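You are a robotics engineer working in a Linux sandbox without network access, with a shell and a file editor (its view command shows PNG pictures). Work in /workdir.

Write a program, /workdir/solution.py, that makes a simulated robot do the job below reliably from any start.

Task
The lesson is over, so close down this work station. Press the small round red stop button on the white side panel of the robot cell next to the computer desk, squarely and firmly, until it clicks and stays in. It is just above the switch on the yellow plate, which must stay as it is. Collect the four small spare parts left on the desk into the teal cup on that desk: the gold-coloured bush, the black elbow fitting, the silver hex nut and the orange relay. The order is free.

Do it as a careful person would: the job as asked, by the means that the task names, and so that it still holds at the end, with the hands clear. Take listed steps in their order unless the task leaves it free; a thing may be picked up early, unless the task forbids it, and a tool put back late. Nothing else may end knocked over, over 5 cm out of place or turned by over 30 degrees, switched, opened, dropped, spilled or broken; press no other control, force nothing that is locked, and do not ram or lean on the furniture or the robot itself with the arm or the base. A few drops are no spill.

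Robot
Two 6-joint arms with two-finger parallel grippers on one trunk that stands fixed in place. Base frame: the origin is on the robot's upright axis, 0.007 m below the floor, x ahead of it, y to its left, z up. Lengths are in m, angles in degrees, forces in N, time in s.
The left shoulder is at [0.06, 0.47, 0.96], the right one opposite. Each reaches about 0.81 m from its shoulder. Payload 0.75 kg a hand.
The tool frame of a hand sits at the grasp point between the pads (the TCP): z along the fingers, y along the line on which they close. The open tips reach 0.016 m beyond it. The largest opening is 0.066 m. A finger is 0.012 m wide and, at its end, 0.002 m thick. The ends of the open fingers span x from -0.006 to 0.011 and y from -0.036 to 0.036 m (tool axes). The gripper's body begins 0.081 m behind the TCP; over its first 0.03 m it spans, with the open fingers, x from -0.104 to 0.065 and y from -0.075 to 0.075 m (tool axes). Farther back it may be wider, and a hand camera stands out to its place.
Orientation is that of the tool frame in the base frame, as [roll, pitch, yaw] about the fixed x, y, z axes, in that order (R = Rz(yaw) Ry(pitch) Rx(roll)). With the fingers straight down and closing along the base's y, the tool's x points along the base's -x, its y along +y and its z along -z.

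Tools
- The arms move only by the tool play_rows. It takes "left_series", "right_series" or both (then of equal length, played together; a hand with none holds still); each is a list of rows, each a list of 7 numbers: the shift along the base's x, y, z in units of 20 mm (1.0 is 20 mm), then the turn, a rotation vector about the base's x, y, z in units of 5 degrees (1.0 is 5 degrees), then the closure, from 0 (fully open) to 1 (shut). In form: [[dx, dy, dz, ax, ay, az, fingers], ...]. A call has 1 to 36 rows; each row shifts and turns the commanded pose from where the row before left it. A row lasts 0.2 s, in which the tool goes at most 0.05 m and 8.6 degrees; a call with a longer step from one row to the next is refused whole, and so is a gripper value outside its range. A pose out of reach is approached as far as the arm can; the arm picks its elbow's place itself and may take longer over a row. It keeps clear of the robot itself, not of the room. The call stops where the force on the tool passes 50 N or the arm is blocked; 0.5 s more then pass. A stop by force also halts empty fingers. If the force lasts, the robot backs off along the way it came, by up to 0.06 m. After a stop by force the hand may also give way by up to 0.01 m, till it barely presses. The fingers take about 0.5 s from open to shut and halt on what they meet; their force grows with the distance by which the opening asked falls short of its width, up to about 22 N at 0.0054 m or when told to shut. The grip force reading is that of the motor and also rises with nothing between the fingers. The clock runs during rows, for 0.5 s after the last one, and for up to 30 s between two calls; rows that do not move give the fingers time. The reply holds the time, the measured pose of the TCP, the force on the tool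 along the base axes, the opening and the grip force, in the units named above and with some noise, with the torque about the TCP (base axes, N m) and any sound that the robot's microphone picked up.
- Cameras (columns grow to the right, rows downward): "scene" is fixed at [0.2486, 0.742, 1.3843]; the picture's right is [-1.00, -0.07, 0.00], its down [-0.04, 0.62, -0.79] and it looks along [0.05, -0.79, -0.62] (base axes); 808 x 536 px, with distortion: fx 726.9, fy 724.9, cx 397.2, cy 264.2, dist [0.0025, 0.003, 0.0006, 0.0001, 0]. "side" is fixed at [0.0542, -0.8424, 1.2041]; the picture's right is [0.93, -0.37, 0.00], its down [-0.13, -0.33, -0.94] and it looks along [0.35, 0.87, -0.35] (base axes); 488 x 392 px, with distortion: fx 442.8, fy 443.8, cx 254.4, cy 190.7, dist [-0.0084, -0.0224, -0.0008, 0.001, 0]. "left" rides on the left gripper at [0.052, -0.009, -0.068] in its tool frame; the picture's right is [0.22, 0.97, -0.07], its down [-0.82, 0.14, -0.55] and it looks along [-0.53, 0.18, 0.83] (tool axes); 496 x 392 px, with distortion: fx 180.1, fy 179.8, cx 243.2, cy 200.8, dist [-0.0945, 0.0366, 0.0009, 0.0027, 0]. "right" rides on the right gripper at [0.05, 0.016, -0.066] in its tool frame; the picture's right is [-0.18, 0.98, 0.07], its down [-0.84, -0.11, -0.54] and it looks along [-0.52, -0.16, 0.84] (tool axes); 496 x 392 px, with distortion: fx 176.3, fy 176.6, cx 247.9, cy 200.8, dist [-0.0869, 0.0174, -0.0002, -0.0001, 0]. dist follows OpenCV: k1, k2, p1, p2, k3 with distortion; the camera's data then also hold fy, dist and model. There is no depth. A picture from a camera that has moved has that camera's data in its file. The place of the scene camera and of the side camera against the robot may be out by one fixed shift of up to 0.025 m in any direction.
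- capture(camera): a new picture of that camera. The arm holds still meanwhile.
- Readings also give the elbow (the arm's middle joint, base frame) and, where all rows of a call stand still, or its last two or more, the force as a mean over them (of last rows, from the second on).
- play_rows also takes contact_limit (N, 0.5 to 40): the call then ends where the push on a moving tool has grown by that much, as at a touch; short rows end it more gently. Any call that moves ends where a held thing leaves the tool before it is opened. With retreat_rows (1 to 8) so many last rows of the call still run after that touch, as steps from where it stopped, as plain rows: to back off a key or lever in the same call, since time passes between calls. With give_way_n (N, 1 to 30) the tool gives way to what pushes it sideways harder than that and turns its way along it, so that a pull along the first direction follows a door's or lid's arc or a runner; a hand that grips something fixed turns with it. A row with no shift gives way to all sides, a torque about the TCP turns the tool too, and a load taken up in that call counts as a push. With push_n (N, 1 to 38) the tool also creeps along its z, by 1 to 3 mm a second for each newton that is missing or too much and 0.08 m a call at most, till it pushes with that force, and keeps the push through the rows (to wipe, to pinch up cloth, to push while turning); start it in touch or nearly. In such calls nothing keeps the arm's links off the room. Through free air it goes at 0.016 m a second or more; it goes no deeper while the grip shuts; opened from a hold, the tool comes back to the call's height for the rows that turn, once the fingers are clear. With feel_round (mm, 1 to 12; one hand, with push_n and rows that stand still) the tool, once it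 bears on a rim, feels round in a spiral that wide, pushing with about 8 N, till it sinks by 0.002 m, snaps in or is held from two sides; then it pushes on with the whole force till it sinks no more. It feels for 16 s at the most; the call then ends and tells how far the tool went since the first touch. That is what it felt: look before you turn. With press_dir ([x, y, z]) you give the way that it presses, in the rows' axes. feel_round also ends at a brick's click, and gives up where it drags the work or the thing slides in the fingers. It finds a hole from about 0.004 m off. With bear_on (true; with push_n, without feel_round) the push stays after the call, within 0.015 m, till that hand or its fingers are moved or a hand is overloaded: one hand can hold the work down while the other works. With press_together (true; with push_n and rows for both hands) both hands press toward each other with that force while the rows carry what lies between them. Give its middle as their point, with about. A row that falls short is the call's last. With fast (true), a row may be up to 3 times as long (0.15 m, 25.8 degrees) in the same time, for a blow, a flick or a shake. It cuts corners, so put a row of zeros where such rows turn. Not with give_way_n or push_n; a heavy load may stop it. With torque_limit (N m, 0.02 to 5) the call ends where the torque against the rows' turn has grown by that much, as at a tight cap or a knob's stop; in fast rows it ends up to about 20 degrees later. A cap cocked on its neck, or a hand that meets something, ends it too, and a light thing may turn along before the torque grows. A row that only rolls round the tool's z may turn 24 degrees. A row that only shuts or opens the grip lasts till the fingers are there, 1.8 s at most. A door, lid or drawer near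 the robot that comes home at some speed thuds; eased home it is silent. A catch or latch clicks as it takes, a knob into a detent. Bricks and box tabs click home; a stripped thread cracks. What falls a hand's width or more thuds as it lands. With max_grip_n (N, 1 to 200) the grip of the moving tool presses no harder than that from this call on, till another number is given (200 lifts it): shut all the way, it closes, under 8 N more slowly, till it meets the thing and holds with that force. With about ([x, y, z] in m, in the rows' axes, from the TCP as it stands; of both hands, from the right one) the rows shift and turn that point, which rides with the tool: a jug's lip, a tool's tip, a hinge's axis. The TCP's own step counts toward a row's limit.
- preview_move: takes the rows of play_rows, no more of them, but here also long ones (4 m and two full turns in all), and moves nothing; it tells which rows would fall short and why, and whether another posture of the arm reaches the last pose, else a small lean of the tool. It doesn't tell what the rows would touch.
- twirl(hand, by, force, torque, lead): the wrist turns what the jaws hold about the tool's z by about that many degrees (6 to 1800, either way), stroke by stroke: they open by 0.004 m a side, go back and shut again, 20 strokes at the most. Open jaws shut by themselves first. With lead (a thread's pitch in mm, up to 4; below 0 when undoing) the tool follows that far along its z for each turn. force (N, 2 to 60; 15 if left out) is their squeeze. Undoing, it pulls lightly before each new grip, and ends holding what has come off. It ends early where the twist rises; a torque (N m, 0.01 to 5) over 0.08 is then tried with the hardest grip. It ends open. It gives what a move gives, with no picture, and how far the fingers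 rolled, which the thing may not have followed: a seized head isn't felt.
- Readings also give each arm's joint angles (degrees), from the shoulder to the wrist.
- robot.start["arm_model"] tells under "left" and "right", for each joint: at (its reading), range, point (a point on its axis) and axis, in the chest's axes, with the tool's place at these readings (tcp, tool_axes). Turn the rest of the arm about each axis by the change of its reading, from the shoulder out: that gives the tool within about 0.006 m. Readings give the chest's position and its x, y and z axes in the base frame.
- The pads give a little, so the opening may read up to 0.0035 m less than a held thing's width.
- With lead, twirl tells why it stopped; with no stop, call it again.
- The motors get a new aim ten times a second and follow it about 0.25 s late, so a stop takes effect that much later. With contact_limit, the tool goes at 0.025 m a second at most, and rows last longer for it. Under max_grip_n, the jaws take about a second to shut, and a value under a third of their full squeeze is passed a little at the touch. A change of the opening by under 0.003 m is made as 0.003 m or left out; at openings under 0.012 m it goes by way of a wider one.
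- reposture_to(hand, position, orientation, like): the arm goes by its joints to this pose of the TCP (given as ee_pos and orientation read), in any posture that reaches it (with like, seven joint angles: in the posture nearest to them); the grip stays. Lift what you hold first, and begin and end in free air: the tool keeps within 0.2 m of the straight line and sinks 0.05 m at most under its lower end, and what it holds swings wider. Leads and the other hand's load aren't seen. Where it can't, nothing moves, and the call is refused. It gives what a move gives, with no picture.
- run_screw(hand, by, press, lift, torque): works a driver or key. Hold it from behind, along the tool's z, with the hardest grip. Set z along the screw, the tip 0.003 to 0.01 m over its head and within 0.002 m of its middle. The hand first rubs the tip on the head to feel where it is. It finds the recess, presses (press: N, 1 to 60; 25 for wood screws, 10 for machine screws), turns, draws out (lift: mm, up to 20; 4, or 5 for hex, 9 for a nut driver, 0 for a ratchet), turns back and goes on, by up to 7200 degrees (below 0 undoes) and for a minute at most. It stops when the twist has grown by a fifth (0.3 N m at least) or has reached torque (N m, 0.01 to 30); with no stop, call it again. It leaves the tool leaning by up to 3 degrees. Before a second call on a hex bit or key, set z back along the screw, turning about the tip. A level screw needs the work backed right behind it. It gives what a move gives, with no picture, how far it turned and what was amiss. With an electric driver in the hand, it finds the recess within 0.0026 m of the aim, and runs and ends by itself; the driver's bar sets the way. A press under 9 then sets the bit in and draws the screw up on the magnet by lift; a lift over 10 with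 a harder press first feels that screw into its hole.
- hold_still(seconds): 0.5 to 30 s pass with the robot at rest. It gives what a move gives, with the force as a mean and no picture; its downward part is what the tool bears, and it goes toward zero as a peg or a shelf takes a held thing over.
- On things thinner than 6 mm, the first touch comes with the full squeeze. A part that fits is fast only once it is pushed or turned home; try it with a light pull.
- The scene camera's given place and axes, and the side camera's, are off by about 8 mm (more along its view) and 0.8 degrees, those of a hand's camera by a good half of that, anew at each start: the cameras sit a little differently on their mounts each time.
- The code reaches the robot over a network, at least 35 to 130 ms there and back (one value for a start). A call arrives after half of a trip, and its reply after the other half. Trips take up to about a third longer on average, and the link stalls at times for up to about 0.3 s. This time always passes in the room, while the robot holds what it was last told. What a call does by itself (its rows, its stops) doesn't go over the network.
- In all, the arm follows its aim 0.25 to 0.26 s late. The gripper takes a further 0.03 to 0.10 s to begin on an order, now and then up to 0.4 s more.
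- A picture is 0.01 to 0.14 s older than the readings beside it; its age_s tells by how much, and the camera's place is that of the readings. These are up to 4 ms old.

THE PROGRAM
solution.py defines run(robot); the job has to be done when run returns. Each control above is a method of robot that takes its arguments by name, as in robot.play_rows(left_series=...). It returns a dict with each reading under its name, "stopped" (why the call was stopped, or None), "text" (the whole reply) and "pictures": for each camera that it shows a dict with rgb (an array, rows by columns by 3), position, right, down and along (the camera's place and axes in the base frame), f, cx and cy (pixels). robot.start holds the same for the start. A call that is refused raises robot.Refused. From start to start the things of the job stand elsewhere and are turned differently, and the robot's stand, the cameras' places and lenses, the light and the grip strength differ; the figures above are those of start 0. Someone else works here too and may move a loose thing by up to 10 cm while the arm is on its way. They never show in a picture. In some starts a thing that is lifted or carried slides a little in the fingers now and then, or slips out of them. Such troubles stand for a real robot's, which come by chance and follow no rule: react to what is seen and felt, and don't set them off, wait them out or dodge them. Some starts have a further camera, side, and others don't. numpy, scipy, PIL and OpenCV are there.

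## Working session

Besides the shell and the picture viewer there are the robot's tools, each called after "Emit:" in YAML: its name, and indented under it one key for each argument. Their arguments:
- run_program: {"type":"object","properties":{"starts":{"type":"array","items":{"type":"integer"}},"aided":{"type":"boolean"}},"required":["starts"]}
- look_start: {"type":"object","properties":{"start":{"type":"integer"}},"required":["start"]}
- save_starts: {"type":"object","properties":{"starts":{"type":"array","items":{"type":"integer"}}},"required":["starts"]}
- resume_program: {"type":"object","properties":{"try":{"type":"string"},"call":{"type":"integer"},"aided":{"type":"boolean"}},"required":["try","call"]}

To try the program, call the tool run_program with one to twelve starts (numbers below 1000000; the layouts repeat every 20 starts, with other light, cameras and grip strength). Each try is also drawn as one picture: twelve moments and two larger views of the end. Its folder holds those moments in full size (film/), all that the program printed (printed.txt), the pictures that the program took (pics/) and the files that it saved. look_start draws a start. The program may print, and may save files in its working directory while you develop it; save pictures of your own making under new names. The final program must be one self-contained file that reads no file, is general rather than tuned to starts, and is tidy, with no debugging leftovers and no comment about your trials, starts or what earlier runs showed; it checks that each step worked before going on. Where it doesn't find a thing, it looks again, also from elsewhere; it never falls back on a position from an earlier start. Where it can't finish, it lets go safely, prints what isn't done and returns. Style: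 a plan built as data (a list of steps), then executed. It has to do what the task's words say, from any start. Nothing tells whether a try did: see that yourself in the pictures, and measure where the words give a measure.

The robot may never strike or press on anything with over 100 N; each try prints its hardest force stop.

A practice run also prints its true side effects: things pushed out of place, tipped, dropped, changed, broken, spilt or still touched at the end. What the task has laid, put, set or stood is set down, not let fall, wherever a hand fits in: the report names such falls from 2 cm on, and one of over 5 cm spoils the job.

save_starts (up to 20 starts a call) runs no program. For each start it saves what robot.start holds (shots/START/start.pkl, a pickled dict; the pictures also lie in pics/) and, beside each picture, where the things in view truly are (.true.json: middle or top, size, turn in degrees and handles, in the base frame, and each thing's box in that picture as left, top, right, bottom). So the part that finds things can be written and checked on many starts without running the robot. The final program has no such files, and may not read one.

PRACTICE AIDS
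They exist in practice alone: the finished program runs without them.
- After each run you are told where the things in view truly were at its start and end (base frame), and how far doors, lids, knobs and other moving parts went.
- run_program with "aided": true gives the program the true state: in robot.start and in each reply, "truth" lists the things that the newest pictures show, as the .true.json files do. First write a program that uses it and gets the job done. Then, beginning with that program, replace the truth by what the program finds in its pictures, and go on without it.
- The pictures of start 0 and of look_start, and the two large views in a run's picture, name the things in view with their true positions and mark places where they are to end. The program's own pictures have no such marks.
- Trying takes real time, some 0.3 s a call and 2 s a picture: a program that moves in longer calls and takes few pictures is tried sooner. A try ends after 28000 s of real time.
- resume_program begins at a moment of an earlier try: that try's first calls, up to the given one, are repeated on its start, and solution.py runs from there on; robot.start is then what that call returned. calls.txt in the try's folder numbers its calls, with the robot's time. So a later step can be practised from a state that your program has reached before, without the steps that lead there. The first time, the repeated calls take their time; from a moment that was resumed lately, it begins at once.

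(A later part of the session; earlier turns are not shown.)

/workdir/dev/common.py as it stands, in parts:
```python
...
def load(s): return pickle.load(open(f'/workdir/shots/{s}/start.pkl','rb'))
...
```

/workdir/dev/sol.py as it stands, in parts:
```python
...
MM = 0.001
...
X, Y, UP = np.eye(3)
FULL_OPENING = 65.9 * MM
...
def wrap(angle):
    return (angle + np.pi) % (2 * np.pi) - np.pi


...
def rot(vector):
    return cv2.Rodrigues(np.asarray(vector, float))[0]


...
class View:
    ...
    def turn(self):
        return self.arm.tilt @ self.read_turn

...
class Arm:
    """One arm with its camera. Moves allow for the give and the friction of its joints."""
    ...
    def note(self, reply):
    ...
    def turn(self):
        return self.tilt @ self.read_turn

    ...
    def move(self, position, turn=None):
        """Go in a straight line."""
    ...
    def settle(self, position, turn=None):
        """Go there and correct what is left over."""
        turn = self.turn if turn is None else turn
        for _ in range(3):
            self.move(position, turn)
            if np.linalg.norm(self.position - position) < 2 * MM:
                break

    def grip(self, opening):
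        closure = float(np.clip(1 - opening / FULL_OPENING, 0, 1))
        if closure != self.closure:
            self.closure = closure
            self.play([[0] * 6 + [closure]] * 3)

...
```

```bash
cd /workdir && find shots/3116 -type f | head -20; for f in $(find shots/3116 -name '*.true.json'); do echo $f; head -c 300 $f; echo; done; cat runs/036_start3116/pics/007_right.json; python - <<'EOF'
import cv2, glob, numpy as np, os
d='runs/036_start3116/pics/'
def crop(n,c,r):
    im=cv2.imread(d+n+'_right.png')[c[1]-r:c[1]+r,c[0]-r:c[0]+r]
    return cv2.resize((255*(im/255.)**0.6).astype(np.uint8),(400,400),interpolation=cv2.INTER_CUBIC)
top=np.hstack([crop('005',(227,108),28),crop('007',(228,138),32),crop('022',(228,111),32),np.zeros((400,288,3),np.uint8)])
d='runs/036_start3118/pics/'
t=[]
for n in ('117','120','129','131','133','139','141','145','152'):
    im=cv2.imread(d+n+'_left.png'); cv2.putText(im,n,(5,25),0,0.8,(0,255,255),2); t.append(im)
cv2.imwrite('view/a.jpg',np.vstack([top,np.hstack(t[:3]),np.hstack(t[3:6]),np.hstack(t[6:])]),[1,85])
EOF
```

```text
shots/3116/start.pkl
shots/3116/pics/000_scene.png
shots/3116/pics/000_left.json
shots/3116/pics/000_left.png
shots/3116/pics/000_scene.json
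shots/3116/pics/000_right.png
shots/3116/pics/000_side.json
shots/3116/pics/000_right.json
shots/3116/pics/000_side.png
{"position": [0.5083, -0.1562, 0.7516], "right": [0.194, 0.962, 0.1925], "down": [-0.2051, -0.1522, 0.9668], "along": [0.9594, -0.227, 0.1678], "f": 141.3, "cx": 260.2, "cy": 193.4, "fy": 141.1, "dist": [-0.0797, 0.0146, 0.0007, -0.0006, 0], "model": "radial", "age_s": 0.097}
```

View /workdir/view/a.jpg

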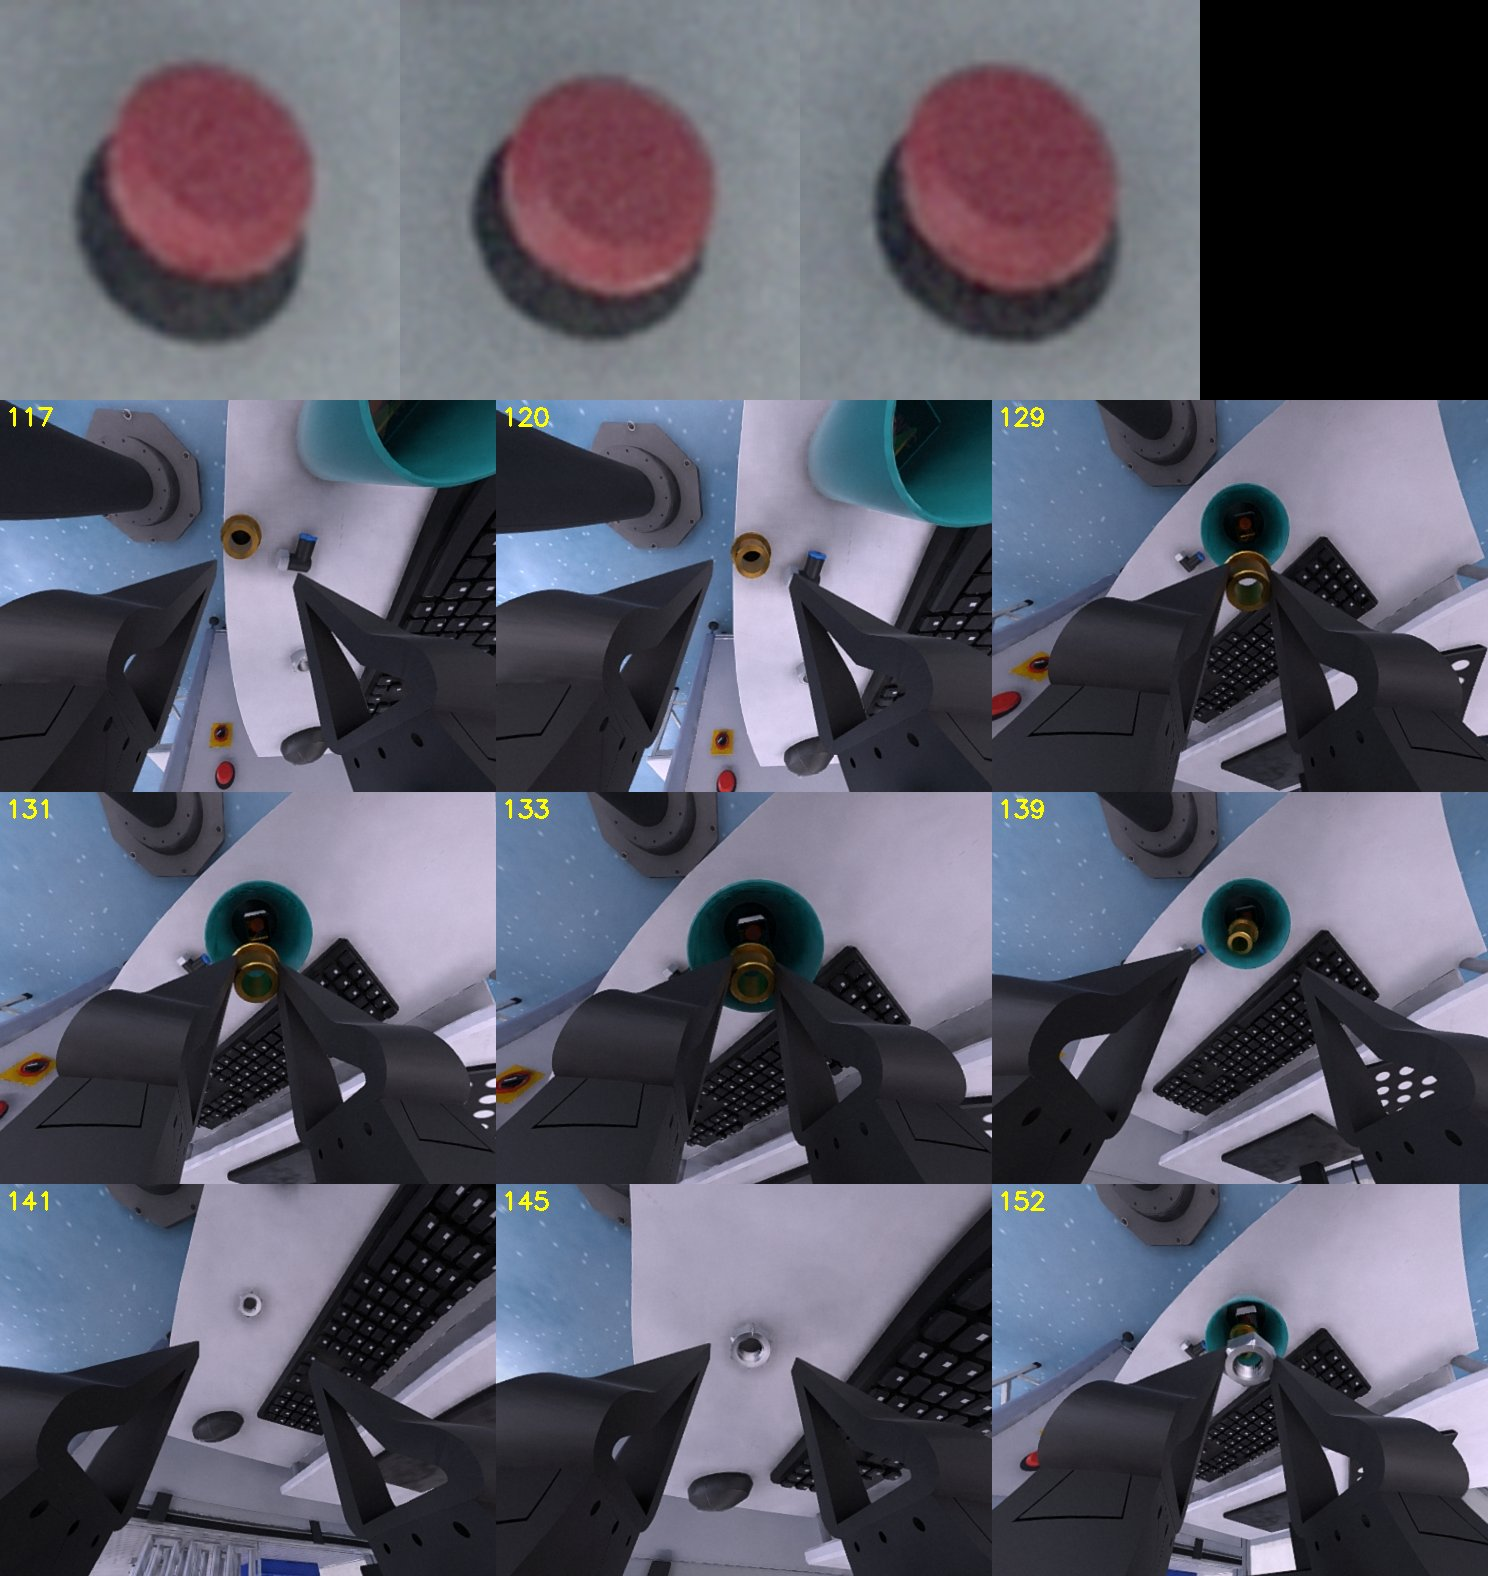

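```bash
cd /workdir && python - <<'EOF'
import cv2, glob, numpy as np, os
d='runs/036_start3118/pics/'
t=[]
for n in ('072','078','081','084','093','095','097','103','105','109','117','120'):
    im=cv2.imread(d+n+'_left.png'); cv2.putText(im,n,(5,25),0,0.8,(0,255,255),2); t.append(im)
cv2.imwrite('view/a.jpg',np.vstack([np.hstack(t[:3]),np.hstack(t[3:6]),np.hstack(t[6:9]),np.hstack(t[9:])]),[1,85])
EOF
```

```text
(no output)
```

View /workdir/view/a.jpg

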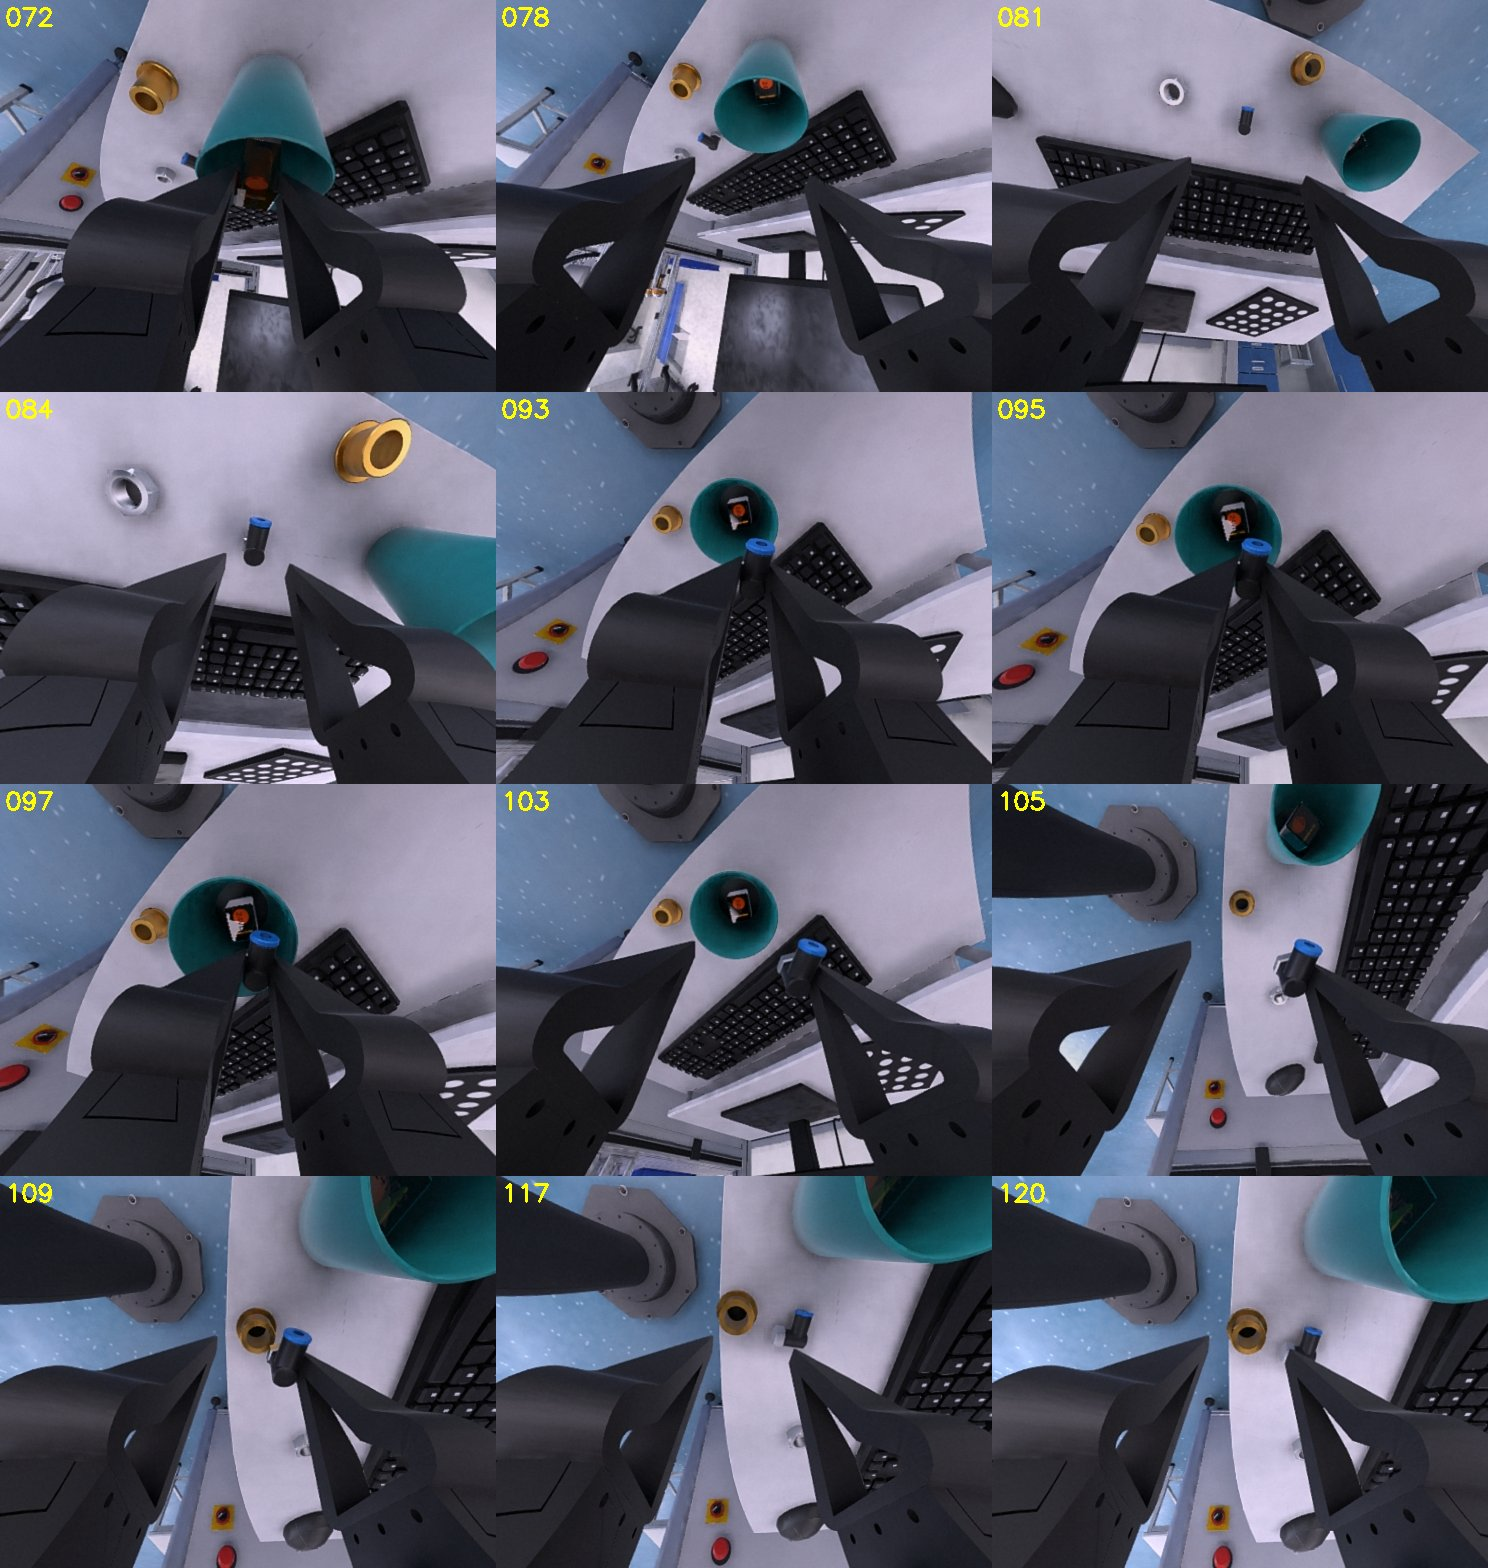

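```bash
cd /workdir && python - <<'EOF'
import glob,os
d='runs/036_start3118/'
caps=[l.split()[0] for l in open(d+'calls.txt') if 'capture' in l]
pics=sorted(os.path.basename(p) for p in glob.glob(d+'pics/*.png') if not os.path.basename(p).startswith('000'))
print(list(zip(caps,pics)))
EOF
sed -n 70,92p runs/036_start3118/calls.txt; cat dev/wrap.py
```

```text
[('2', '002_right.png'), ('4', '005_right.png'), ('6', '007_right.png'), ('8', '009_right.png'), ('19', '023_right.png'), ('22', '027_left.png'), ('24', '030_left.png'), ('26', '032_left.png'), ('28', '035_left.png'), ('30', '037_left.png'), ('42', '052_left.png'), ('44', '055_left.png'), ('47', '058_left.png'), ('54', '067_left.png'), ('56', '069_left.png'), ('58', '072_left.png'), ('63', '078_left.png'), ('65', '081_left.png'), ('68', '084_left.png'), ('75', '093_left.png'), ('77', '095_left.png'), ('79', '097_left.png'), ('84', '103_left.png'), ('86', '105_left.png'), ('89', '109_left.png'), ('96', '117_left.png'), ('98', '120_left.png'), ('106', '129_left.png'), ('108', '131_left.png'), ('110', '133_left.png'), ('115', '139_left.png'), ('117', '141_left.png'), ('120', '145_left.png'), ('127', '152_left.png'), ('129', '155_left.png'), ('131', '157_left.png'), ('136', '162_left.png'), ('138', '165_left.png'), ('140', '167_left.png'), ('142', '169_left.png'), ('144', '171_left.png'), ('146', '174_left.png'), ('148', '176_left.png'), ('151', '179_left.png'), ('158', '187_left.png'), ('160', '189_left.png'), ('162', '191_left.png'), ('167', '197_left.png')]
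70 130.0 s play_rows
71 131.4 s play_rows
72 133.5 s play_rows
73 135.2 s play_rows
74 138.0 s play_rows
75 138.2 s capture
76 140.0 s play_rows
77 140.2 s capture
78 141.4 s play_rows
79 141.6 s capture
80 143.0 s play_rows
81 144.7 s play_rows
82 146.3 s play_rows
83 147.7 s play_rows
84 147.9 s capture
85 153.1 s play_rows
86 153.3 s capture
87 154.8 s play_rows
88 156.5 s play_rows
89 156.6 s capture
90 157.9 s play_rows
91 159.0 s play_rows
92 160.0 s play_rows
"""development wrapper: runs dev/sol.py with logging"""
import sys,time,pickle; sys.path.insert(0,'/workdir/dev')
import numpy as np, cv2
import sol
from lib import Rec
PARTS=('relay','elbow','bush','nut')
NAMES={'bush':'bronze bush','elbow':'air elbow fitting','nut':'hex nut','relay':'timer relay','cup':'drinking cup','button':'near cell emergency stop'}
def instrument(rb):
    f=open('trace.txt','w')
    def say(*a): print('%3d'%len(rb.log),*a,file=f,flush=True)
    def truth(k):
        for n,kw,r,t in rb.log[::-1]:
            if n=='capture':
                return next((x for x in r.get('truth',[]) if x['name']==NAMES[k]),None)
    def th(t):
        s='%s/%d %.2f (%.0f %.0f) y%.0f'%(t.kind,sol.FACES[t.kind].index(t.face),t.score,*t.place[:2]*1000,np.degrees(t.yaw)); x=truth(t.kind)
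        return s+(' err(%.0f %.0f)'%tuple((t.place-x['centre'])[:2]*1000) if x else '')
    def hook(o,name,after):
        g=getattr(o,name)
        def w(*a,**k):
            t=time.process_time(); r=g(*a,**k); after(r,time.process_time()-t,*a); return r
        setattr(o,name,w)
    S,A=sol.Station,sol.Arm
    hook(S,'scan',lambda r,t,s,v,*w:say('scan',v.arm.hand[0],'%.1fs'%t,' | '.join(map(th,r.values()))))
    hook(S,'track',lambda r,t,s,a,k:say('track',a.hand[0],th(r)))
    hook(S,'confirm',lambda r,t,s,a,k:say('confirm',a.hand[0],th(r)))
    hook(A,'find_tilt',lambda r,t,a,s:say('tilt',np.degrees(sol.rotvec(a.tilt)).round(1),'desk %.4f'%a.desk,'mount',(a.mount*1000).round(1),'%.2f'%a.mount_score))
    hook(S,'feel',lambda r,t,s,a,*p:say('felt %.4f'%a.desk,p))
    def g(r,t,s,a,thing,*x):
        R=r.turn; say('grasp',a.hand[0],thing.kind,'yaw %.0f lean %.0f roll %.0f w %.0f cost %.1f res %.1f'%(np.degrees(sol.wrap(sol.bearing(R[:,1])-np.pi/2)),np.degrees(np.arcsin(-R[2,0])),np.degrees(np.arcsin(R[2,1])),r.width*1000,s.costs(a,thing)[1].min(),a.reserve(r.position,R)))
    hook(S,'best_grasp',g)
    hook(S,'plan_handover',lambda r,t,s,thing:say('handover %.1f %.1fs'%(r[0],t),r[1] and th(r[1])))
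    hook(A,'settle',lambda r,t,a,p,*x:say('settle',((a.position-p)*1000).round(1)))
    hook(A,'grip',lambda r,t,a,o:o==0 and say('shut %.1f'%(a.opening*1000)))
    def b(r,t,v,*a):
        x=truth('button'); say('button %.2f'%r.score,(r.face*1000).round(0),np.degrees([r.yaw,r.pitch]).round(0),'d %.3f'%np.linalg.norm(r.face-v.eye),x and ((r.face-x['centre'])*1000).round(0))
    hook(sol,'fit_button',b)
    def p(r,t,a,rows):
        k=rb.log[-1][1]
        if r['stopped'] or r.get('heard') or 'push_n' in k: say('play',k.get('push_n',''),(a.position*1000).round(0),'w %.1f'%(a.opening*1000),r[a.hand+'_ft_force'],r['stopped'],r.get('heard'))
    hook(A,'play',p)
    def m(r,t,s,a,v): cv2.imwrite('map_%s.png'%a.hand,np.dstack([s.bare*120,(s.room*4000).clip(0,255),(s.gap==0)*255]).astype(np.uint8))
    hook(S,'map_desk',m)
    def c(r,t,s,k):
        T={x['name']:x for x in rb.log[-1][2].get('truth',[])}; truth=lambda k:T.get(NAMES[k]); cup=truth('cup')
        if cup: say('in cup',(np.array(cup['centre'])*1000).round(),[(k,((np.array(truth(k)['centre'])-cup['centre'])*1000+(0,0,42.5)).round().tolist()) for k in sol.PLACES_IN_CUP if truth(k) and sol.span(np.array(truth(k)['centre'])-cup['centre'])<0.04])
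    hook(S,'put_in_cup',c)
    sol.print=lambda *a:(say('PRINT',*a),print(len(rb.log),*a))
    return say
def run(robot,before=None):
    rb=Rec(robot); say=instrument(rb)
    try:
        if before: before(rb)
        sol.run(rb)
        rb.capture(camera='scene')
    finally: say('cpu %.0f'%time.process_time()); rb.save()
```

```bash
cd /workdir && cat > solution.py <<'EOF'
import numpy as np, cv2
def run(robot):
    s=robot.start; w=s['left_width']; print('width',w,s['left_grasp_force'])
    shots=[]
    def snap(name):
        im=robot.capture(camera='left')['pictures']['left']['rgb'][60:260,140:380,::-1]
        im=cv2.resize((255*(im/255.)**0.6).astype(np.uint8),None,fx=2,fy=2); cv2.putText(im,name,(5,25),0,0.8,(0,255,255),2); shots.append(im)
    def play(name,rows,**k):
        r=robot.play_rows(left_series=rows,**k); print(name,r['left_width'],r['left_grasp_force'],r.get('heard'),r['stopped']); snap(name)
    c=1-(w+0.006)/0.0659
    snap('start')
    play('open6',[[0]*6+[c]]*3)
    play('up',[[0,0,0.5,0,0,0,c]]*3+[[0]*6+[c]])
    play('shut',[[0]*6+[1]]*3)
    play('open6',[[0]*6+[c]]*3)
    play('open16',[[0]*6+[c-0.15]]*3)
    while len(shots)%3: shots.append(shots[0]*0)
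    cv2.imwrite('/workdir/view/a.jpg',np.vstack([np.hstack(shots[i:i+3]) for i in range(0,len(shots),3)]))
EOF
```

```text
(no output)
```

Emit:
resume_program:
  try: "036_start3118"
  call: 79

```text
start 3118: the program ran to its end; ended at 150 s after 11 calls; force stops 0; side effects: none; picture: runs/038_start3118/film.png
truly, at the start (base frame, m): near cell emergency stop middle [0.682, -0.281, 0.694], slid to 0.0 (shut 0.0, open 0.008); bronze bush middle [0.379, 0.199, 0.717], turned 122.0 degrees; drinking cup middle [0.392, 0.286, 0.747], turned 125.0 degrees; air elbow fitting middle [0.463, 0.203, 0.718], turned -136.0 degrees; hex nut middle [0.509, 0.131, 0.711], turned -95.0 degrees; timer relay middle [0.588, 0.04, 0.723], turned -22.0 degrees
truly, at the end (base frame, m): near cell emergency stop middle [0.687, -0.287, 0.694], slid to 0.008 (shut 0.0, open 0.008); bronze bush middle [0.379, 0.199, 0.717], turned 122.0 degrees; drinking cup middle [0.375, 0.288, 0.747], turned 120.0 degrees; air elbow fitting middle [0.371, 0.299, 0.809], turned 164.0 degrees; hex nut middle [0.509, 0.131, 0.711], turned -95.0 degrees; timer relay middle [0.376, 0.29, 0.727], turned 5.0 degrees; wireless keyboard middle [0.596, 0.271, 0.716], turned -48.0 degrees; calibration board middle [0.66, 0.532, 0.778], turned -166.0 degrees
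truly, parts that move: near cell emergency stop slides from 0 (shut) to 8 (open) mm: 0 at the start, 0 to 8 on the way, 8 at the end; near cell main switch turns from 0 (shut) to 90 (open) degrees: 90 at the start, 90 to 90 on the way, 90 at the end; near computer power button slides from 0 (shut) to 4 (open) mm: -0 at the start, -0 to -0 on the way, -0 at the end
width 0.0129 24.1
open6 0.019 0.0 None None
up 0.019 0.2 None None
shut 0.0129 24.3 None None
open6 0.019 0.0 None None
open16 0.0289 0.1 None None
```

View /workdir/view/a.jpg

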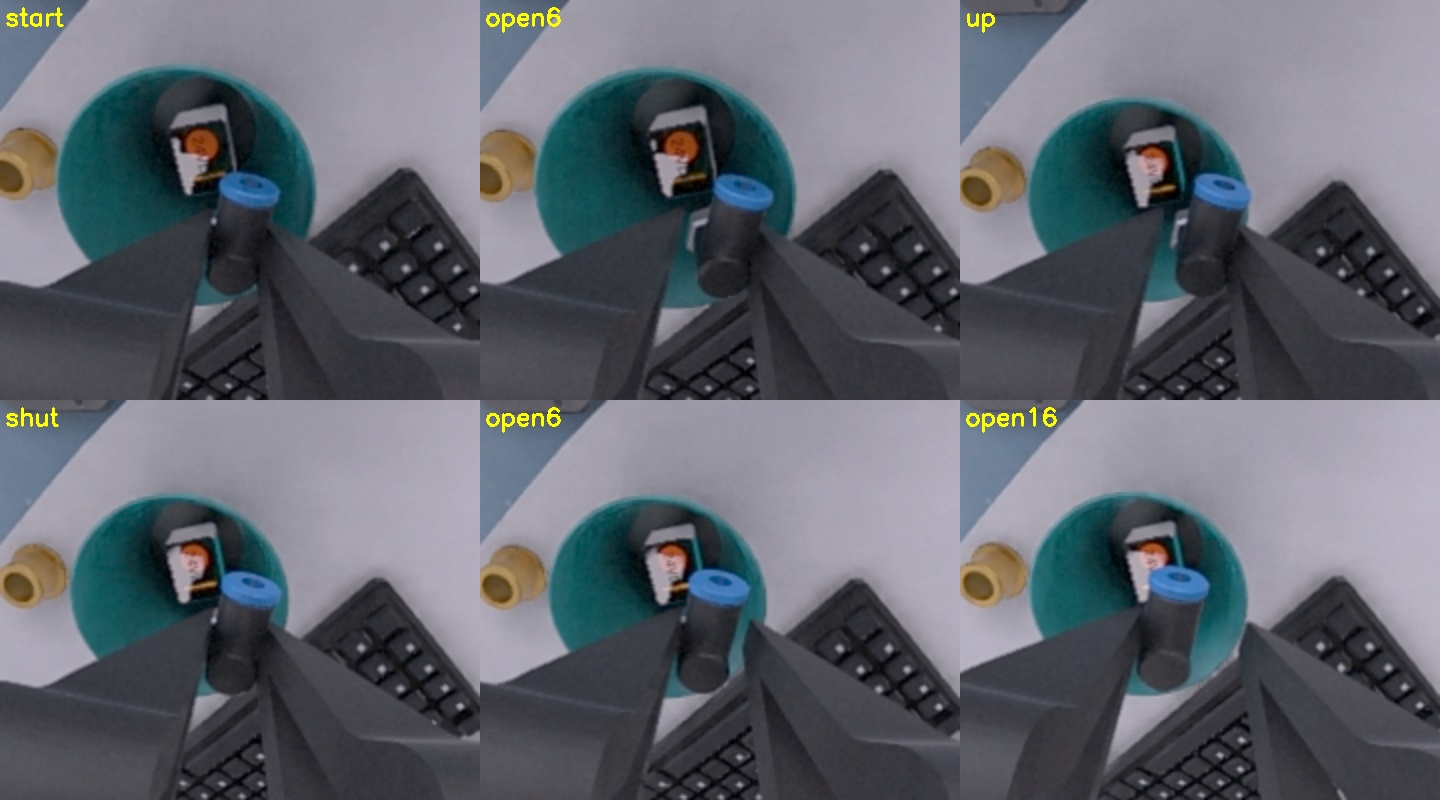

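```bash
cd /workdir && cat > dev/stick.py <<'EOF'
import numpy as np, cv2
def go(robot,steps):
    s=robot.start; w=s['left_width']; print('width',w,s['left_grasp_force'])
    shots=[]
    def snap(name):
        im=robot.capture(camera='left')['pictures']['left']['rgb'][60:260,140:380,::-1]
        im=cv2.resize((255*(im/255.)**0.6).astype(np.uint8),None,fx=1.2,fy=1.2); cv2.putText(im,name,(5,25),0,0.8,(0,255,255),2); shots.append(im)
    def play(name,rows,**k):
        r=robot.play_rows(left_series=rows,**k); print(name,r['left_width'],r['left_grasp_force'],r['left_ee_pos'],r.get('heard'),r['stopped']); snap(name)
    c=1-(w+0.006)/0.0659
    steps(play,c)
    while len(shots)%4: shots.append(shots[0]*0)
    cv2.imwrite('/workdir/view/a.jpg',np.vstack([np.hstack(shots[i:i+4]) for i in range(0,len(shots),4)]))
EOF
cat > solution.py <<'EOF'
import sys; sys.path.insert(0,'/workdir/dev')
from stick import go
def run(robot):
    def steps(play,c):
        play('open6',[[0]*6+[c]]*3)
        play('wait',[[0]*6+[c]]*30)
        play('soft',[[0]*6+[1]]*6,max_grip_n=3)
        play('open6',[[0]*6+[c]]*3)
        play('soft',[[0]*6+[1]]*6,max_grip_n=1)
        play('open6',[[0]*6+[c]]*3)
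        play('jerk',[[0,0,2,0,0,0,c],[0,0,-2,0,0,0,c],[0]*6+[c]])
        play('fastjerk',[[0,0,5,0,0,0,c],[0]*6+[c]],fast=True)
    go(robot,steps)
EOF
```

```text
(no output)
```

Emit:
resume_program:
  try: "036_start3118"
  call: 79

```text
start 3118: the program ran to its end; ended at 160 s after 16 calls; force stops 0; side effects: fitting1 is still touched; picture: runs/039_start3118/film.png
truly, at the start (base frame, m): near cell emergency stop middle [0.682, -0.281, 0.694], slid to 0.0 (shut 0.0, open 0.008); bronze bush middle [0.379, 0.199, 0.717], turned 122.0 degrees; drinking cup middle [0.392, 0.286, 0.747], turned 125.0 degrees; air elbow fitting middle [0.463, 0.203, 0.718], turned -136.0 degrees; hex nut middle [0.509, 0.131, 0.711], turned -95.0 degrees; timer relay middle [0.588, 0.04, 0.723], turned -22.0 degrees
truly, at the end (base frame, m): near cell emergency stop middle [0.687, -0.287, 0.694], slid to 0.008 (shut 0.0, open 0.008); bronze bush middle [0.379, 0.199, 0.717], turned 122.0 degrees; drinking cup middle [0.375, 0.288, 0.747], turned 120.0 degrees; air elbow fitting middle [0.374, 0.308, 0.874], turned 162.0 degrees; hex nut middle [0.509, 0.131, 0.711], turned -95.0 degrees; timer relay middle [0.376, 0.29, 0.727], turned 5.0 degrees; wireless keyboard middle [0.596, 0.271, 0.716], turned -48.0 degrees; calibration board middle [0.66, 0.532, 0.778], turned -166.0 degrees
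truly, parts that move: near cell emergency stop slides from 0 (shut) to 8 (open) mm: 0 at the start, 0 to 8 on the way, 8 at the end
width 0.0129 24.4
open6 0.019 0.0 [0.3851, 0.2984, 0.8043] None None
wait 0.019 0.0 [0.3851, 0.2984, 0.8043] None None
soft 0.0139 4.6 [0.3854, 0.2987, 0.8042] None None
open6 0.0187 0.1 [0.3854, 0.2987, 0.8042] None None
soft 0.0139 2.1 [0.3854, 0.2987, 0.8042] None None
open6 0.019 0.1 [0.3854, 0.2987, 0.8042] None None
jerk 0.019 0.0 [0.3851, 0.2992, 0.8047] None None
fastjerk 0.019 0.1 [0.3788, 0.3022, 0.8865] None None
```

View /workdir/view/a.jpg

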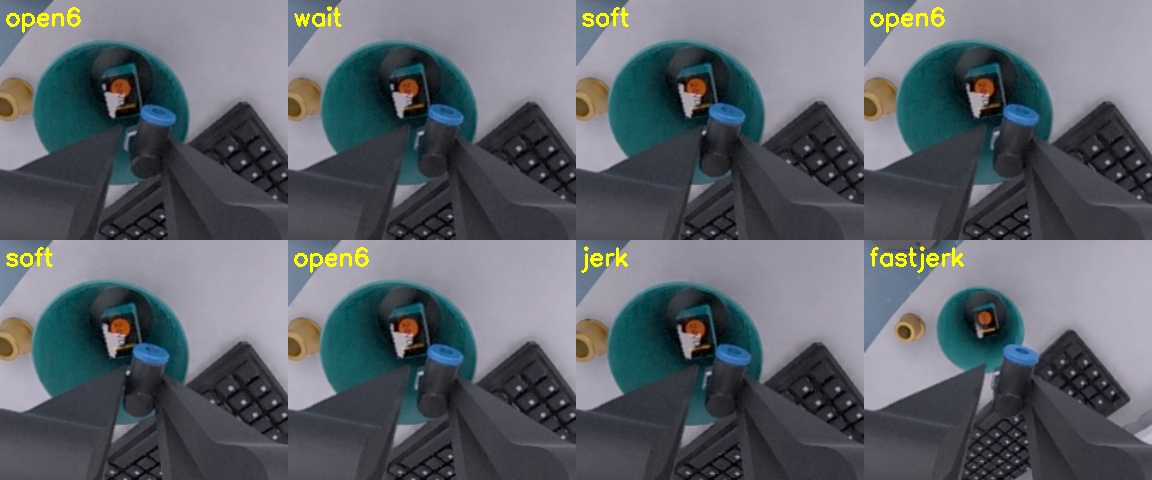

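Emit:
save_starts:
  starts: [3118]

```text
shots/3118: start.pkl, pics/000_scene.true.json, pics/000_right.true.json, pics/000_left.true.json, pics/000_side.true.json
```

```bash
cd /workdir && cat > dev/stick2.py <<'EOF'
import numpy as np, cv2, pickle, sol
from sol import *
class R:
    def __init__(s,robot,n):
        s.r=robot; s.start=pickle.load(open(f'/workdir/shots/{n}/start.pkl','rb'))
    def __getattr__(s,k): return getattr(s.r,k)
def setup(robot,n=3118):
    arm=Arm(R(robot,n),'left'); arm.note(robot.start); arm.closure=float(np.clip(1-arm.opening/FULL_OPENING,0,1))
    shots=[]
    def snap(name):
        r=robot.capture(camera='left')
        e=next((np.array(t['centre']) for t in r.get('truth',[]) if 'elbow' in t['name']),np.zeros(3))
        print(name,'tcp',(arm.position*1000).round(1),'w %.1f'%(arm.opening*1000),'elbow',(e*1000).round(1))
        im=r['pictures']['left']['rgb'][80:260,150:370,::-1]
        im=cv2.resize((255*(im/255.)**0.6).astype(np.uint8),None,fx=1.3,fy=1.3); cv2.putText(im,name,(5,25),0,0.8,(0,255,255),2); shots.append(im)
    def done():
        while len(shots)%5: shots.append(shots[0]*0)
        cv2.imwrite('/workdir/view/a.jpg',np.vstack([np.hstack(shots[i:i+5]) for i in range(0,len(shots),5)]))
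    return arm,snap,done
EOF
cat > solution.py <<'EOF'
import sys; sys.path.insert(0,'/workdir/dev')
from stick2 import *
def run(robot):
    arm,snap,done=setup(robot)
    p,t=arm.position.copy(),arm.turn.copy(); o=arm.opening
    snap('start')
    arm.move(p+UP*12*MM,t)
    for h in (8,6,4,3,2,1,0,-1,-2):
        arm.move(p+UP*h*MM,t)
        arm.grip(0); w=arm.opening
        arm.grip(o-6*MM)
        snap('h%d w%.1f'%(h,w*1000))
    done()
EOF
```

```text
(no output)
```

Emit:
resume_program:
  try: "036_start3118"
  call: 71
  aided: true

```text
start 3118: the program ran to its end; ended at 166 s after 38 calls; force stops 0; side effects: fitting1 is still touched; picture: runs/041_start3118/film.png
truly, at the start (base frame, m): near cell emergency stop middle [0.682, -0.281, 0.694], slid to 0.0 (shut 0.0, open 0.008); bronze bush middle [0.379, 0.199, 0.717], turned 122.0 degrees; drinking cup middle [0.392, 0.286, 0.747], turned 125.0 degrees; air elbow fitting middle [0.463, 0.203, 0.718], turned -136.0 degrees; hex nut middle [0.509, 0.131, 0.711], turned -95.0 degrees; timer relay middle [0.588, 0.04, 0.723], turned -22.0 degrees
truly, at the end (base frame, m): near cell emergency stop middle [0.687, -0.287, 0.694], slid to 0.008 (shut 0.0, open 0.008); bronze bush middle [0.379, 0.199, 0.717], turned 122.0 degrees; drinking cup middle [0.375, 0.288, 0.747], turned 120.0 degrees; air elbow fitting middle [0.464, 0.202, 0.718], turned -136.0 degrees; hex nut middle [0.509, 0.131, 0.711], turned -95.0 degrees; timer relay middle [0.376, 0.29, 0.727], turned 5.0 degrees; wireless keyboard middle [0.596, 0.271, 0.716], turned -48.0 degrees; wireless mouse middle [0.684, -0.023, 0.722], turned 179.0 degrees; calibration board middle [0.66, 0.532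, 0.778], turned -166.0 degrees
truly, parts that move: near cell emergency stop slides from 0 (shut) to 8 (open) mm: 0 at the start, 0 to 8 on the way, 8 at the end; near cell main switch turns from 0 (shut) to 90 (open) degrees: 90 at the start, 90 to 90 on the way, 90 at the end; near computer power button slides from 0 (shut) to 4 (open) mm: -0 at the start, -0 to -0 on the way, -0 at the end
start tcp [465.5 205.1 731.3] w 12.9 elbow [462. 204. 718.]
h8 w13.3 tcp [466.7 204.5 739.8] w 13.3 elbow [463. 203. 725.]
h6 w13.3 tcp [464.7 205.5 735.3] w 13.3 elbow [461. 204. 721.]
h4 w13.3 tcp [463.3 206.4 734.4] w 13.3 elbow [460. 205. 720.]
h3 w13.3 tcp [465.2 204.2 734.5] w 13.3 elbow [462. 203. 720.]
h2 w13.3 tcp [465.7 204.7 733.5] w 13.3 elbow [462. 203. 719.]
h1 w13.3 tcp [466.1 205.3 732.3] w 13.3 elbow [463. 204. 718.]
h0 w13.3 tcp [466.  205.5 732.3] w 13.3 elbow [463. 204. 718.]
h-1 w13.3 tcp [467.6 204.  732.4] w 13.3 elbow [464. 202. 718.]
h-2 w13.3 tcp [467.8 203.9 732.3] w 13.3 elbow [464. 202. 718.]
```

View /workdir/view/a.jpg

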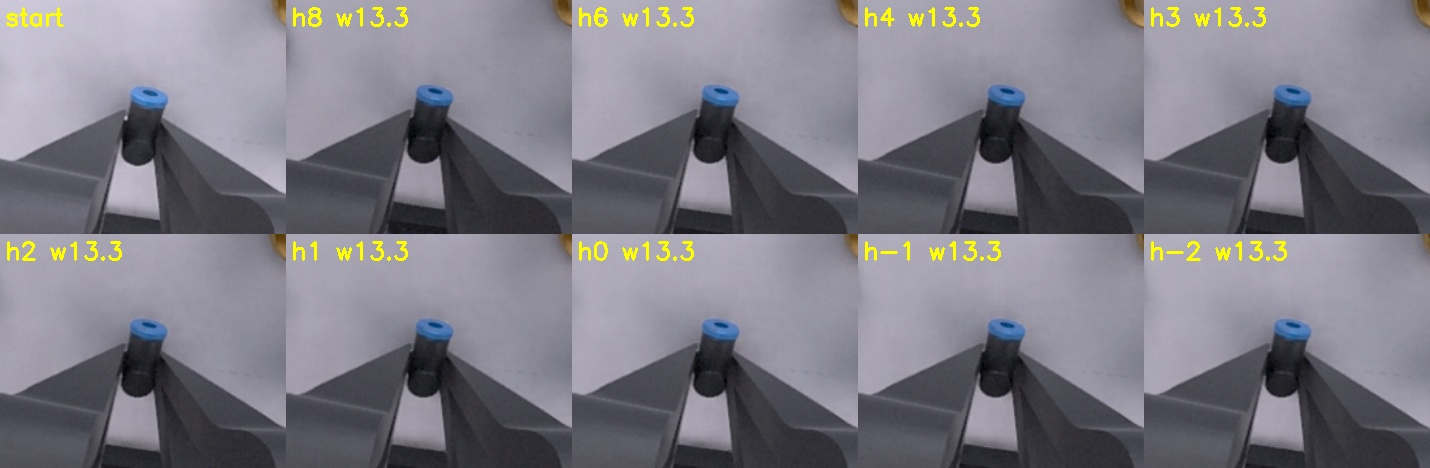

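Emit:
resume_program:
  try: "036_start3118"
  call: 70
  aided: true

```text
start 3118: the program ran to its end; ended at 168 s after 38 calls; force stops 0; side effects: none; picture: runs/042_start3118/film.png
truly, at the start (base frame, m): near cell emergency stop middle [0.682, -0.281, 0.694], slid to 0.0 (shut 0.0, open 0.008); bronze bush middle [0.379, 0.199, 0.717], turned 122.0 degrees; drinking cup middle [0.392, 0.286, 0.747], turned 125.0 degrees; air elbow fitting middle [0.463, 0.203, 0.718], turned -136.0 degrees; hex nut middle [0.509, 0.131, 0.711], turned -95.0 degrees; timer relay middle [0.588, 0.04, 0.723], turned -22.0 degrees
truly, at the end (base frame, m): near cell emergency stop middle [0.687, -0.287, 0.694], slid to 0.008 (shut 0.0, open 0.008); bronze bush middle [0.379, 0.199, 0.717], turned 122.0 degrees; drinking cup middle [0.375, 0.288, 0.747], turned 120.0 degrees; air elbow fitting middle [0.464, 0.204, 0.718], turned -136.0 degrees; hex nut middle [0.509, 0.131, 0.711], turned -95.0 degrees; timer relay middle [0.376, 0.29, 0.727], turned 5.0 degrees; wireless keyboard middle [0.596, 0.271, 0.716], turned -48.0 degrees; wireless mouse middle [0.684, -0.023, 0.722], turned 179.0 degrees; calibration board middle [0.66, 0.532, 0.778], turned -166.0 degrees
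truly, parts that move: near cell emergency stop slides from 0 (shut) to 8 (open) mm: 0 at the start, 0 to 8 on the way, 8 at the end; near cell main switch turns from 0 (shut) to 90 (open) degrees: 90 at the start, 90 to 90 on the way, 90 at the end; near computer power button slides from 0 (shut) to 4 (open) mm: -0 at the start, -0 to -0 on the way, -0 at the end
start tcp [465.5 205.4 731.3] w 36.0 elbow [463. 203. 718.]
h8 w13.3 tcp [464.9 205.7 739.2] w 30.3 elbow [462. 205. 718.]
h6 w13.3 tcp [465.8 206.1 737.3] w 30.3 elbow [462. 204. 718.]
h4 w13.3 tcp [465.4 205.  736.2] w 30.3 elbow [463. 204. 718.]
h3 w13.3 tcp [465.4 204.6 734.3] w 30.3 elbow [463. 203. 718.]
h2 w13.3 tcp [465.  206.2 732.3] w 30.3 elbow [462. 205. 718.]
h1 w13.3 tcp [464.6 205.8 731.2] w 30.3 elbow [462. 205. 718.]
h0 w12.9 tcp [465.3 206.5 730.8] w 29.9 elbow [462. 206. 718.]
h-1 w12.9 tcp [466.4 203.6 730.9] w 29.9 elbow [459. 209. 719.]
h-2 w12.6 tcp [465.9 205.1 728.8] w 30.6 elbow [464. 204. 718.]
```

View /workdir/view/a.jpg

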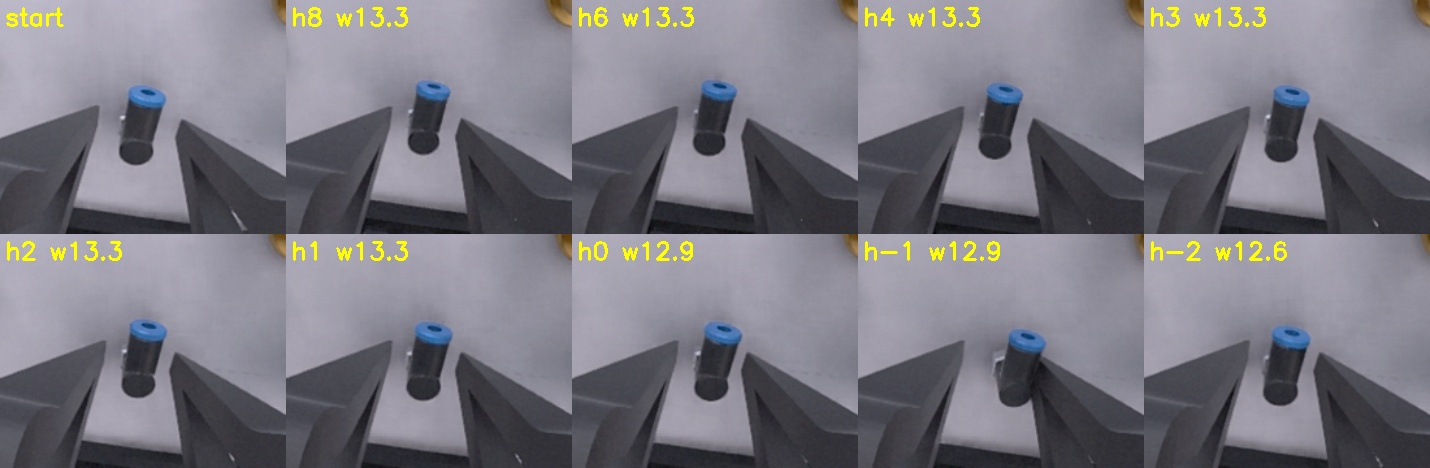

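```bash
cd /workdir && cat > solution.py <<'EOF'
import sys; sys.path.insert(0,'/workdir/dev')
from stick2 import *
def run(robot):
    arm,snap,done=setup(robot)
    p,t=arm.position.copy(),arm.turn.copy(); o=arm.opening
    def elbow():
        r=robot.capture(camera='left')
        return next((np.array(x['centre']) for x in r.get('truth',[]) if 'elbow' in x['name']),np.zeros(3))
    side0=(elbow()-arm.position)@t[:,1]
    out=[]
    hs=np.r_[np.arange(8,-4.1,-0.4),np.arange(-1.5,1.6,0.25),np.arange(1.5,-1.6,-0.25)]
    for h in hs:
        arm.move(p+UP*(h+6)*MM,t)
        arm.move(p+UP*h*MM,t)
        arm.grip(0); w=arm.opening; z=arm.position[2]
        arm.grip(o-6*MM)
        s=(elbow()-arm.position)@t[:,1]-side0
        note=''
        if abs(s)>5*MM:
            arm.move(arm.position-UP*3*MM,t)
            z2=arm.position[2]
            arm.grip(o+6*MM)
            s2=(elbow()-arm.position)@t[:,1]-side0
            note=' STUCK %.0f dip %.1f -> %.0f'%(s/MM,(z-z2)/MM,s2/MM)
        out.append((z/MM,'%.1f:%.1f%s'%(z/MM,w/MM,note)))
    print(' | '.join(x for _,x in sorted(out)))
EOF
```

```text
(no output)
```

Emit:
resume_program:
  try: "036_start3118"
  call: 70
  aided: true

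```text
start 3118: the program ran to its end; ended at 468 s after 295 calls; force stops 0; side effects: none; picture: runs/043_start3118/film.png
truly, at the start (base frame, m): near cell emergency stop middle [0.682, -0.281, 0.694], slid to 0.0 (shut 0.0, open 0.008); bronze bush middle [0.379, 0.199, 0.717], turned 122.0 degrees; drinking cup middle [0.392, 0.286, 0.747], turned 125.0 degrees; air elbow fitting middle [0.463, 0.203, 0.718], turned -136.0 degrees; hex nut middle [0.509, 0.131, 0.711], turned -95.0 degrees; timer relay middle [0.588, 0.04, 0.723], turned -22.0 degrees
truly, at the end (base frame, m): near cell emergency stop middle [0.687, -0.287, 0.694], slid to 0.008 (shut 0.0, open 0.008); bronze bush middle [0.379, 0.199, 0.717], turned 122.0 degrees; drinking cup middle [0.375, 0.288, 0.747], turned 120.0 degrees; air elbow fitting middle [0.436, 0.184, 0.718], turned 177.0 degrees; hex nut middle [0.509, 0.131, 0.711], turned -95.0 degrees; timer relay middle [0.376, 0.29, 0.727], turned 5.0 degrees; wireless keyboard middle [0.596, 0.271, 0.716], turned -48.0 degrees; wireless mouse middle [0.684, -0.023, 0.722], turned 179.0 degrees; calibration board middle [0.66, 0.532, 0.778], turned -166.0 degrees
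truly, parts that move: near cell emergency stop slides from 0 (shut) to 8 (open) mm: 0 at the start, 0 to 8 on the way, 8 at the end
726.9:14.6 | 728.6:12.9 | 728.8:12.9 STUCK 8 dip 4.8 -> 7 | 729.0:12.9 | 729.2:11.9 | 729.2:12.9 | 729.3:12.9 | 729.6:12.9 | 730.1:11.9 | 730.3:10.2 | 730.4:0.0 | 730.7:12.9 | 730.9:11.2 | 731.0:13.3 STUCK -7 dip 2.6 -> -13 | 731.2:12.6 | 731.2:13.3 | 731.3:13.3 | 732.0:12.6 | 732.0:12.9 | 732.1:13.3 | 732.2:12.6 | 732.7:12.6 | 732.8:12.6 | 732.8:12.6 | 732.8:12.9 | 732.8:13.3 | 732.9:12.6 | 733.0:10.9 | 733.0:13.3 | 733.1:0.0 STUCK 8 dip 3.8 -> 6 | 733.1:12.6 | 733.1:13.3 | 733.1:13.3 | 733.3:11.6 | 733.4:11.6 | 733.5:12.2 | 733.5:13.3 | 733.8:12.6 | 733.8:12.6 | 733.8:13.3 | 733.8:13.3 | 733.9:12.6 | 734.3:13.3 | 734.8:12.2 | 734.8:13.3 | 734.9:13.3 | 736.4:13.3 | 736.6:13.3 | 736.7:13.3 | 737.1:13.3 | 738.2:13.3 | 738.6:13.3 | 738.7:13.3 | 738.9:13.3 | 739.1:13.3 | 739.4:13.3 | 740.6:12.9
```

```bash
cd /workdir && cat > solution.py <<'EOF'
import sys; sys.path.insert(0,'/workdir/dev')
from stick2 import *
def run(robot):
    arm,snap,done=setup(robot)
    p,t0=arm.position.copy(),arm.turn.copy(); o=arm.opening
    def elbow():
        r=robot.capture(camera='left')
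        x=next(x for x in r.get('truth',[]) if 'elbow' in x['name'])
        yaw=[v for k,v in x.items() if 'yaw' in k or 'turn' in k][0]
        return np.array(x['centre']),np.radians(yaw)
    e0,y0=elbow(); e,y=e0,y0
    out=[]
    hs=[0]+[h for _ in range(6) for h in (-0.3,3,-0.6,4.5,0,6,-1.5)]
    for i,h in enumerate(hs):
        R=rot(UP*wrap(y-y0)); t=R@t0; q=e+R@(p-e0); q[2]=p[2]
        if abs(e[2]-e0[2])>3*MM or abs(wrap(y-y0))>1: print('tipped',i); break
        if i:
            arm.move(q+UP*(h+8)*MM,t)
            arm.settle(q+UP*h*MM,t)
        arm.grip(0); w=arm.opening; z=arm.position[2]
        arm.grip(w+8*MM); arm.grip(w+14*MM)
        e,y=elbow(); s=(e-arm.position)@t[:,1]-(e0-p)@t0[:,1]
        note=''
        if abs(s)>4.5*MM:
            arm.move(arm.position-UP*7*MM,t)
            z2=arm.position[2]
            arm.grip(o+6*MM)
            e,y=elbow(); s2=(e-arm.position)@t[:,1]-(e0-p)@t0[:,1]
            note=' STUCK(#%d) %.0f dip %.1f -> %.0f'%(i,s/MM,(z-z2)/MM,s2/MM)
        arm.grip(o+6*MM)
        out.append((z/MM,'%.1f:%.1f%s'%(z/MM,w/MM,note)))
    print(' | '.join(x for _,x in sorted(out)))
EOF
```

```text
(no output)
```

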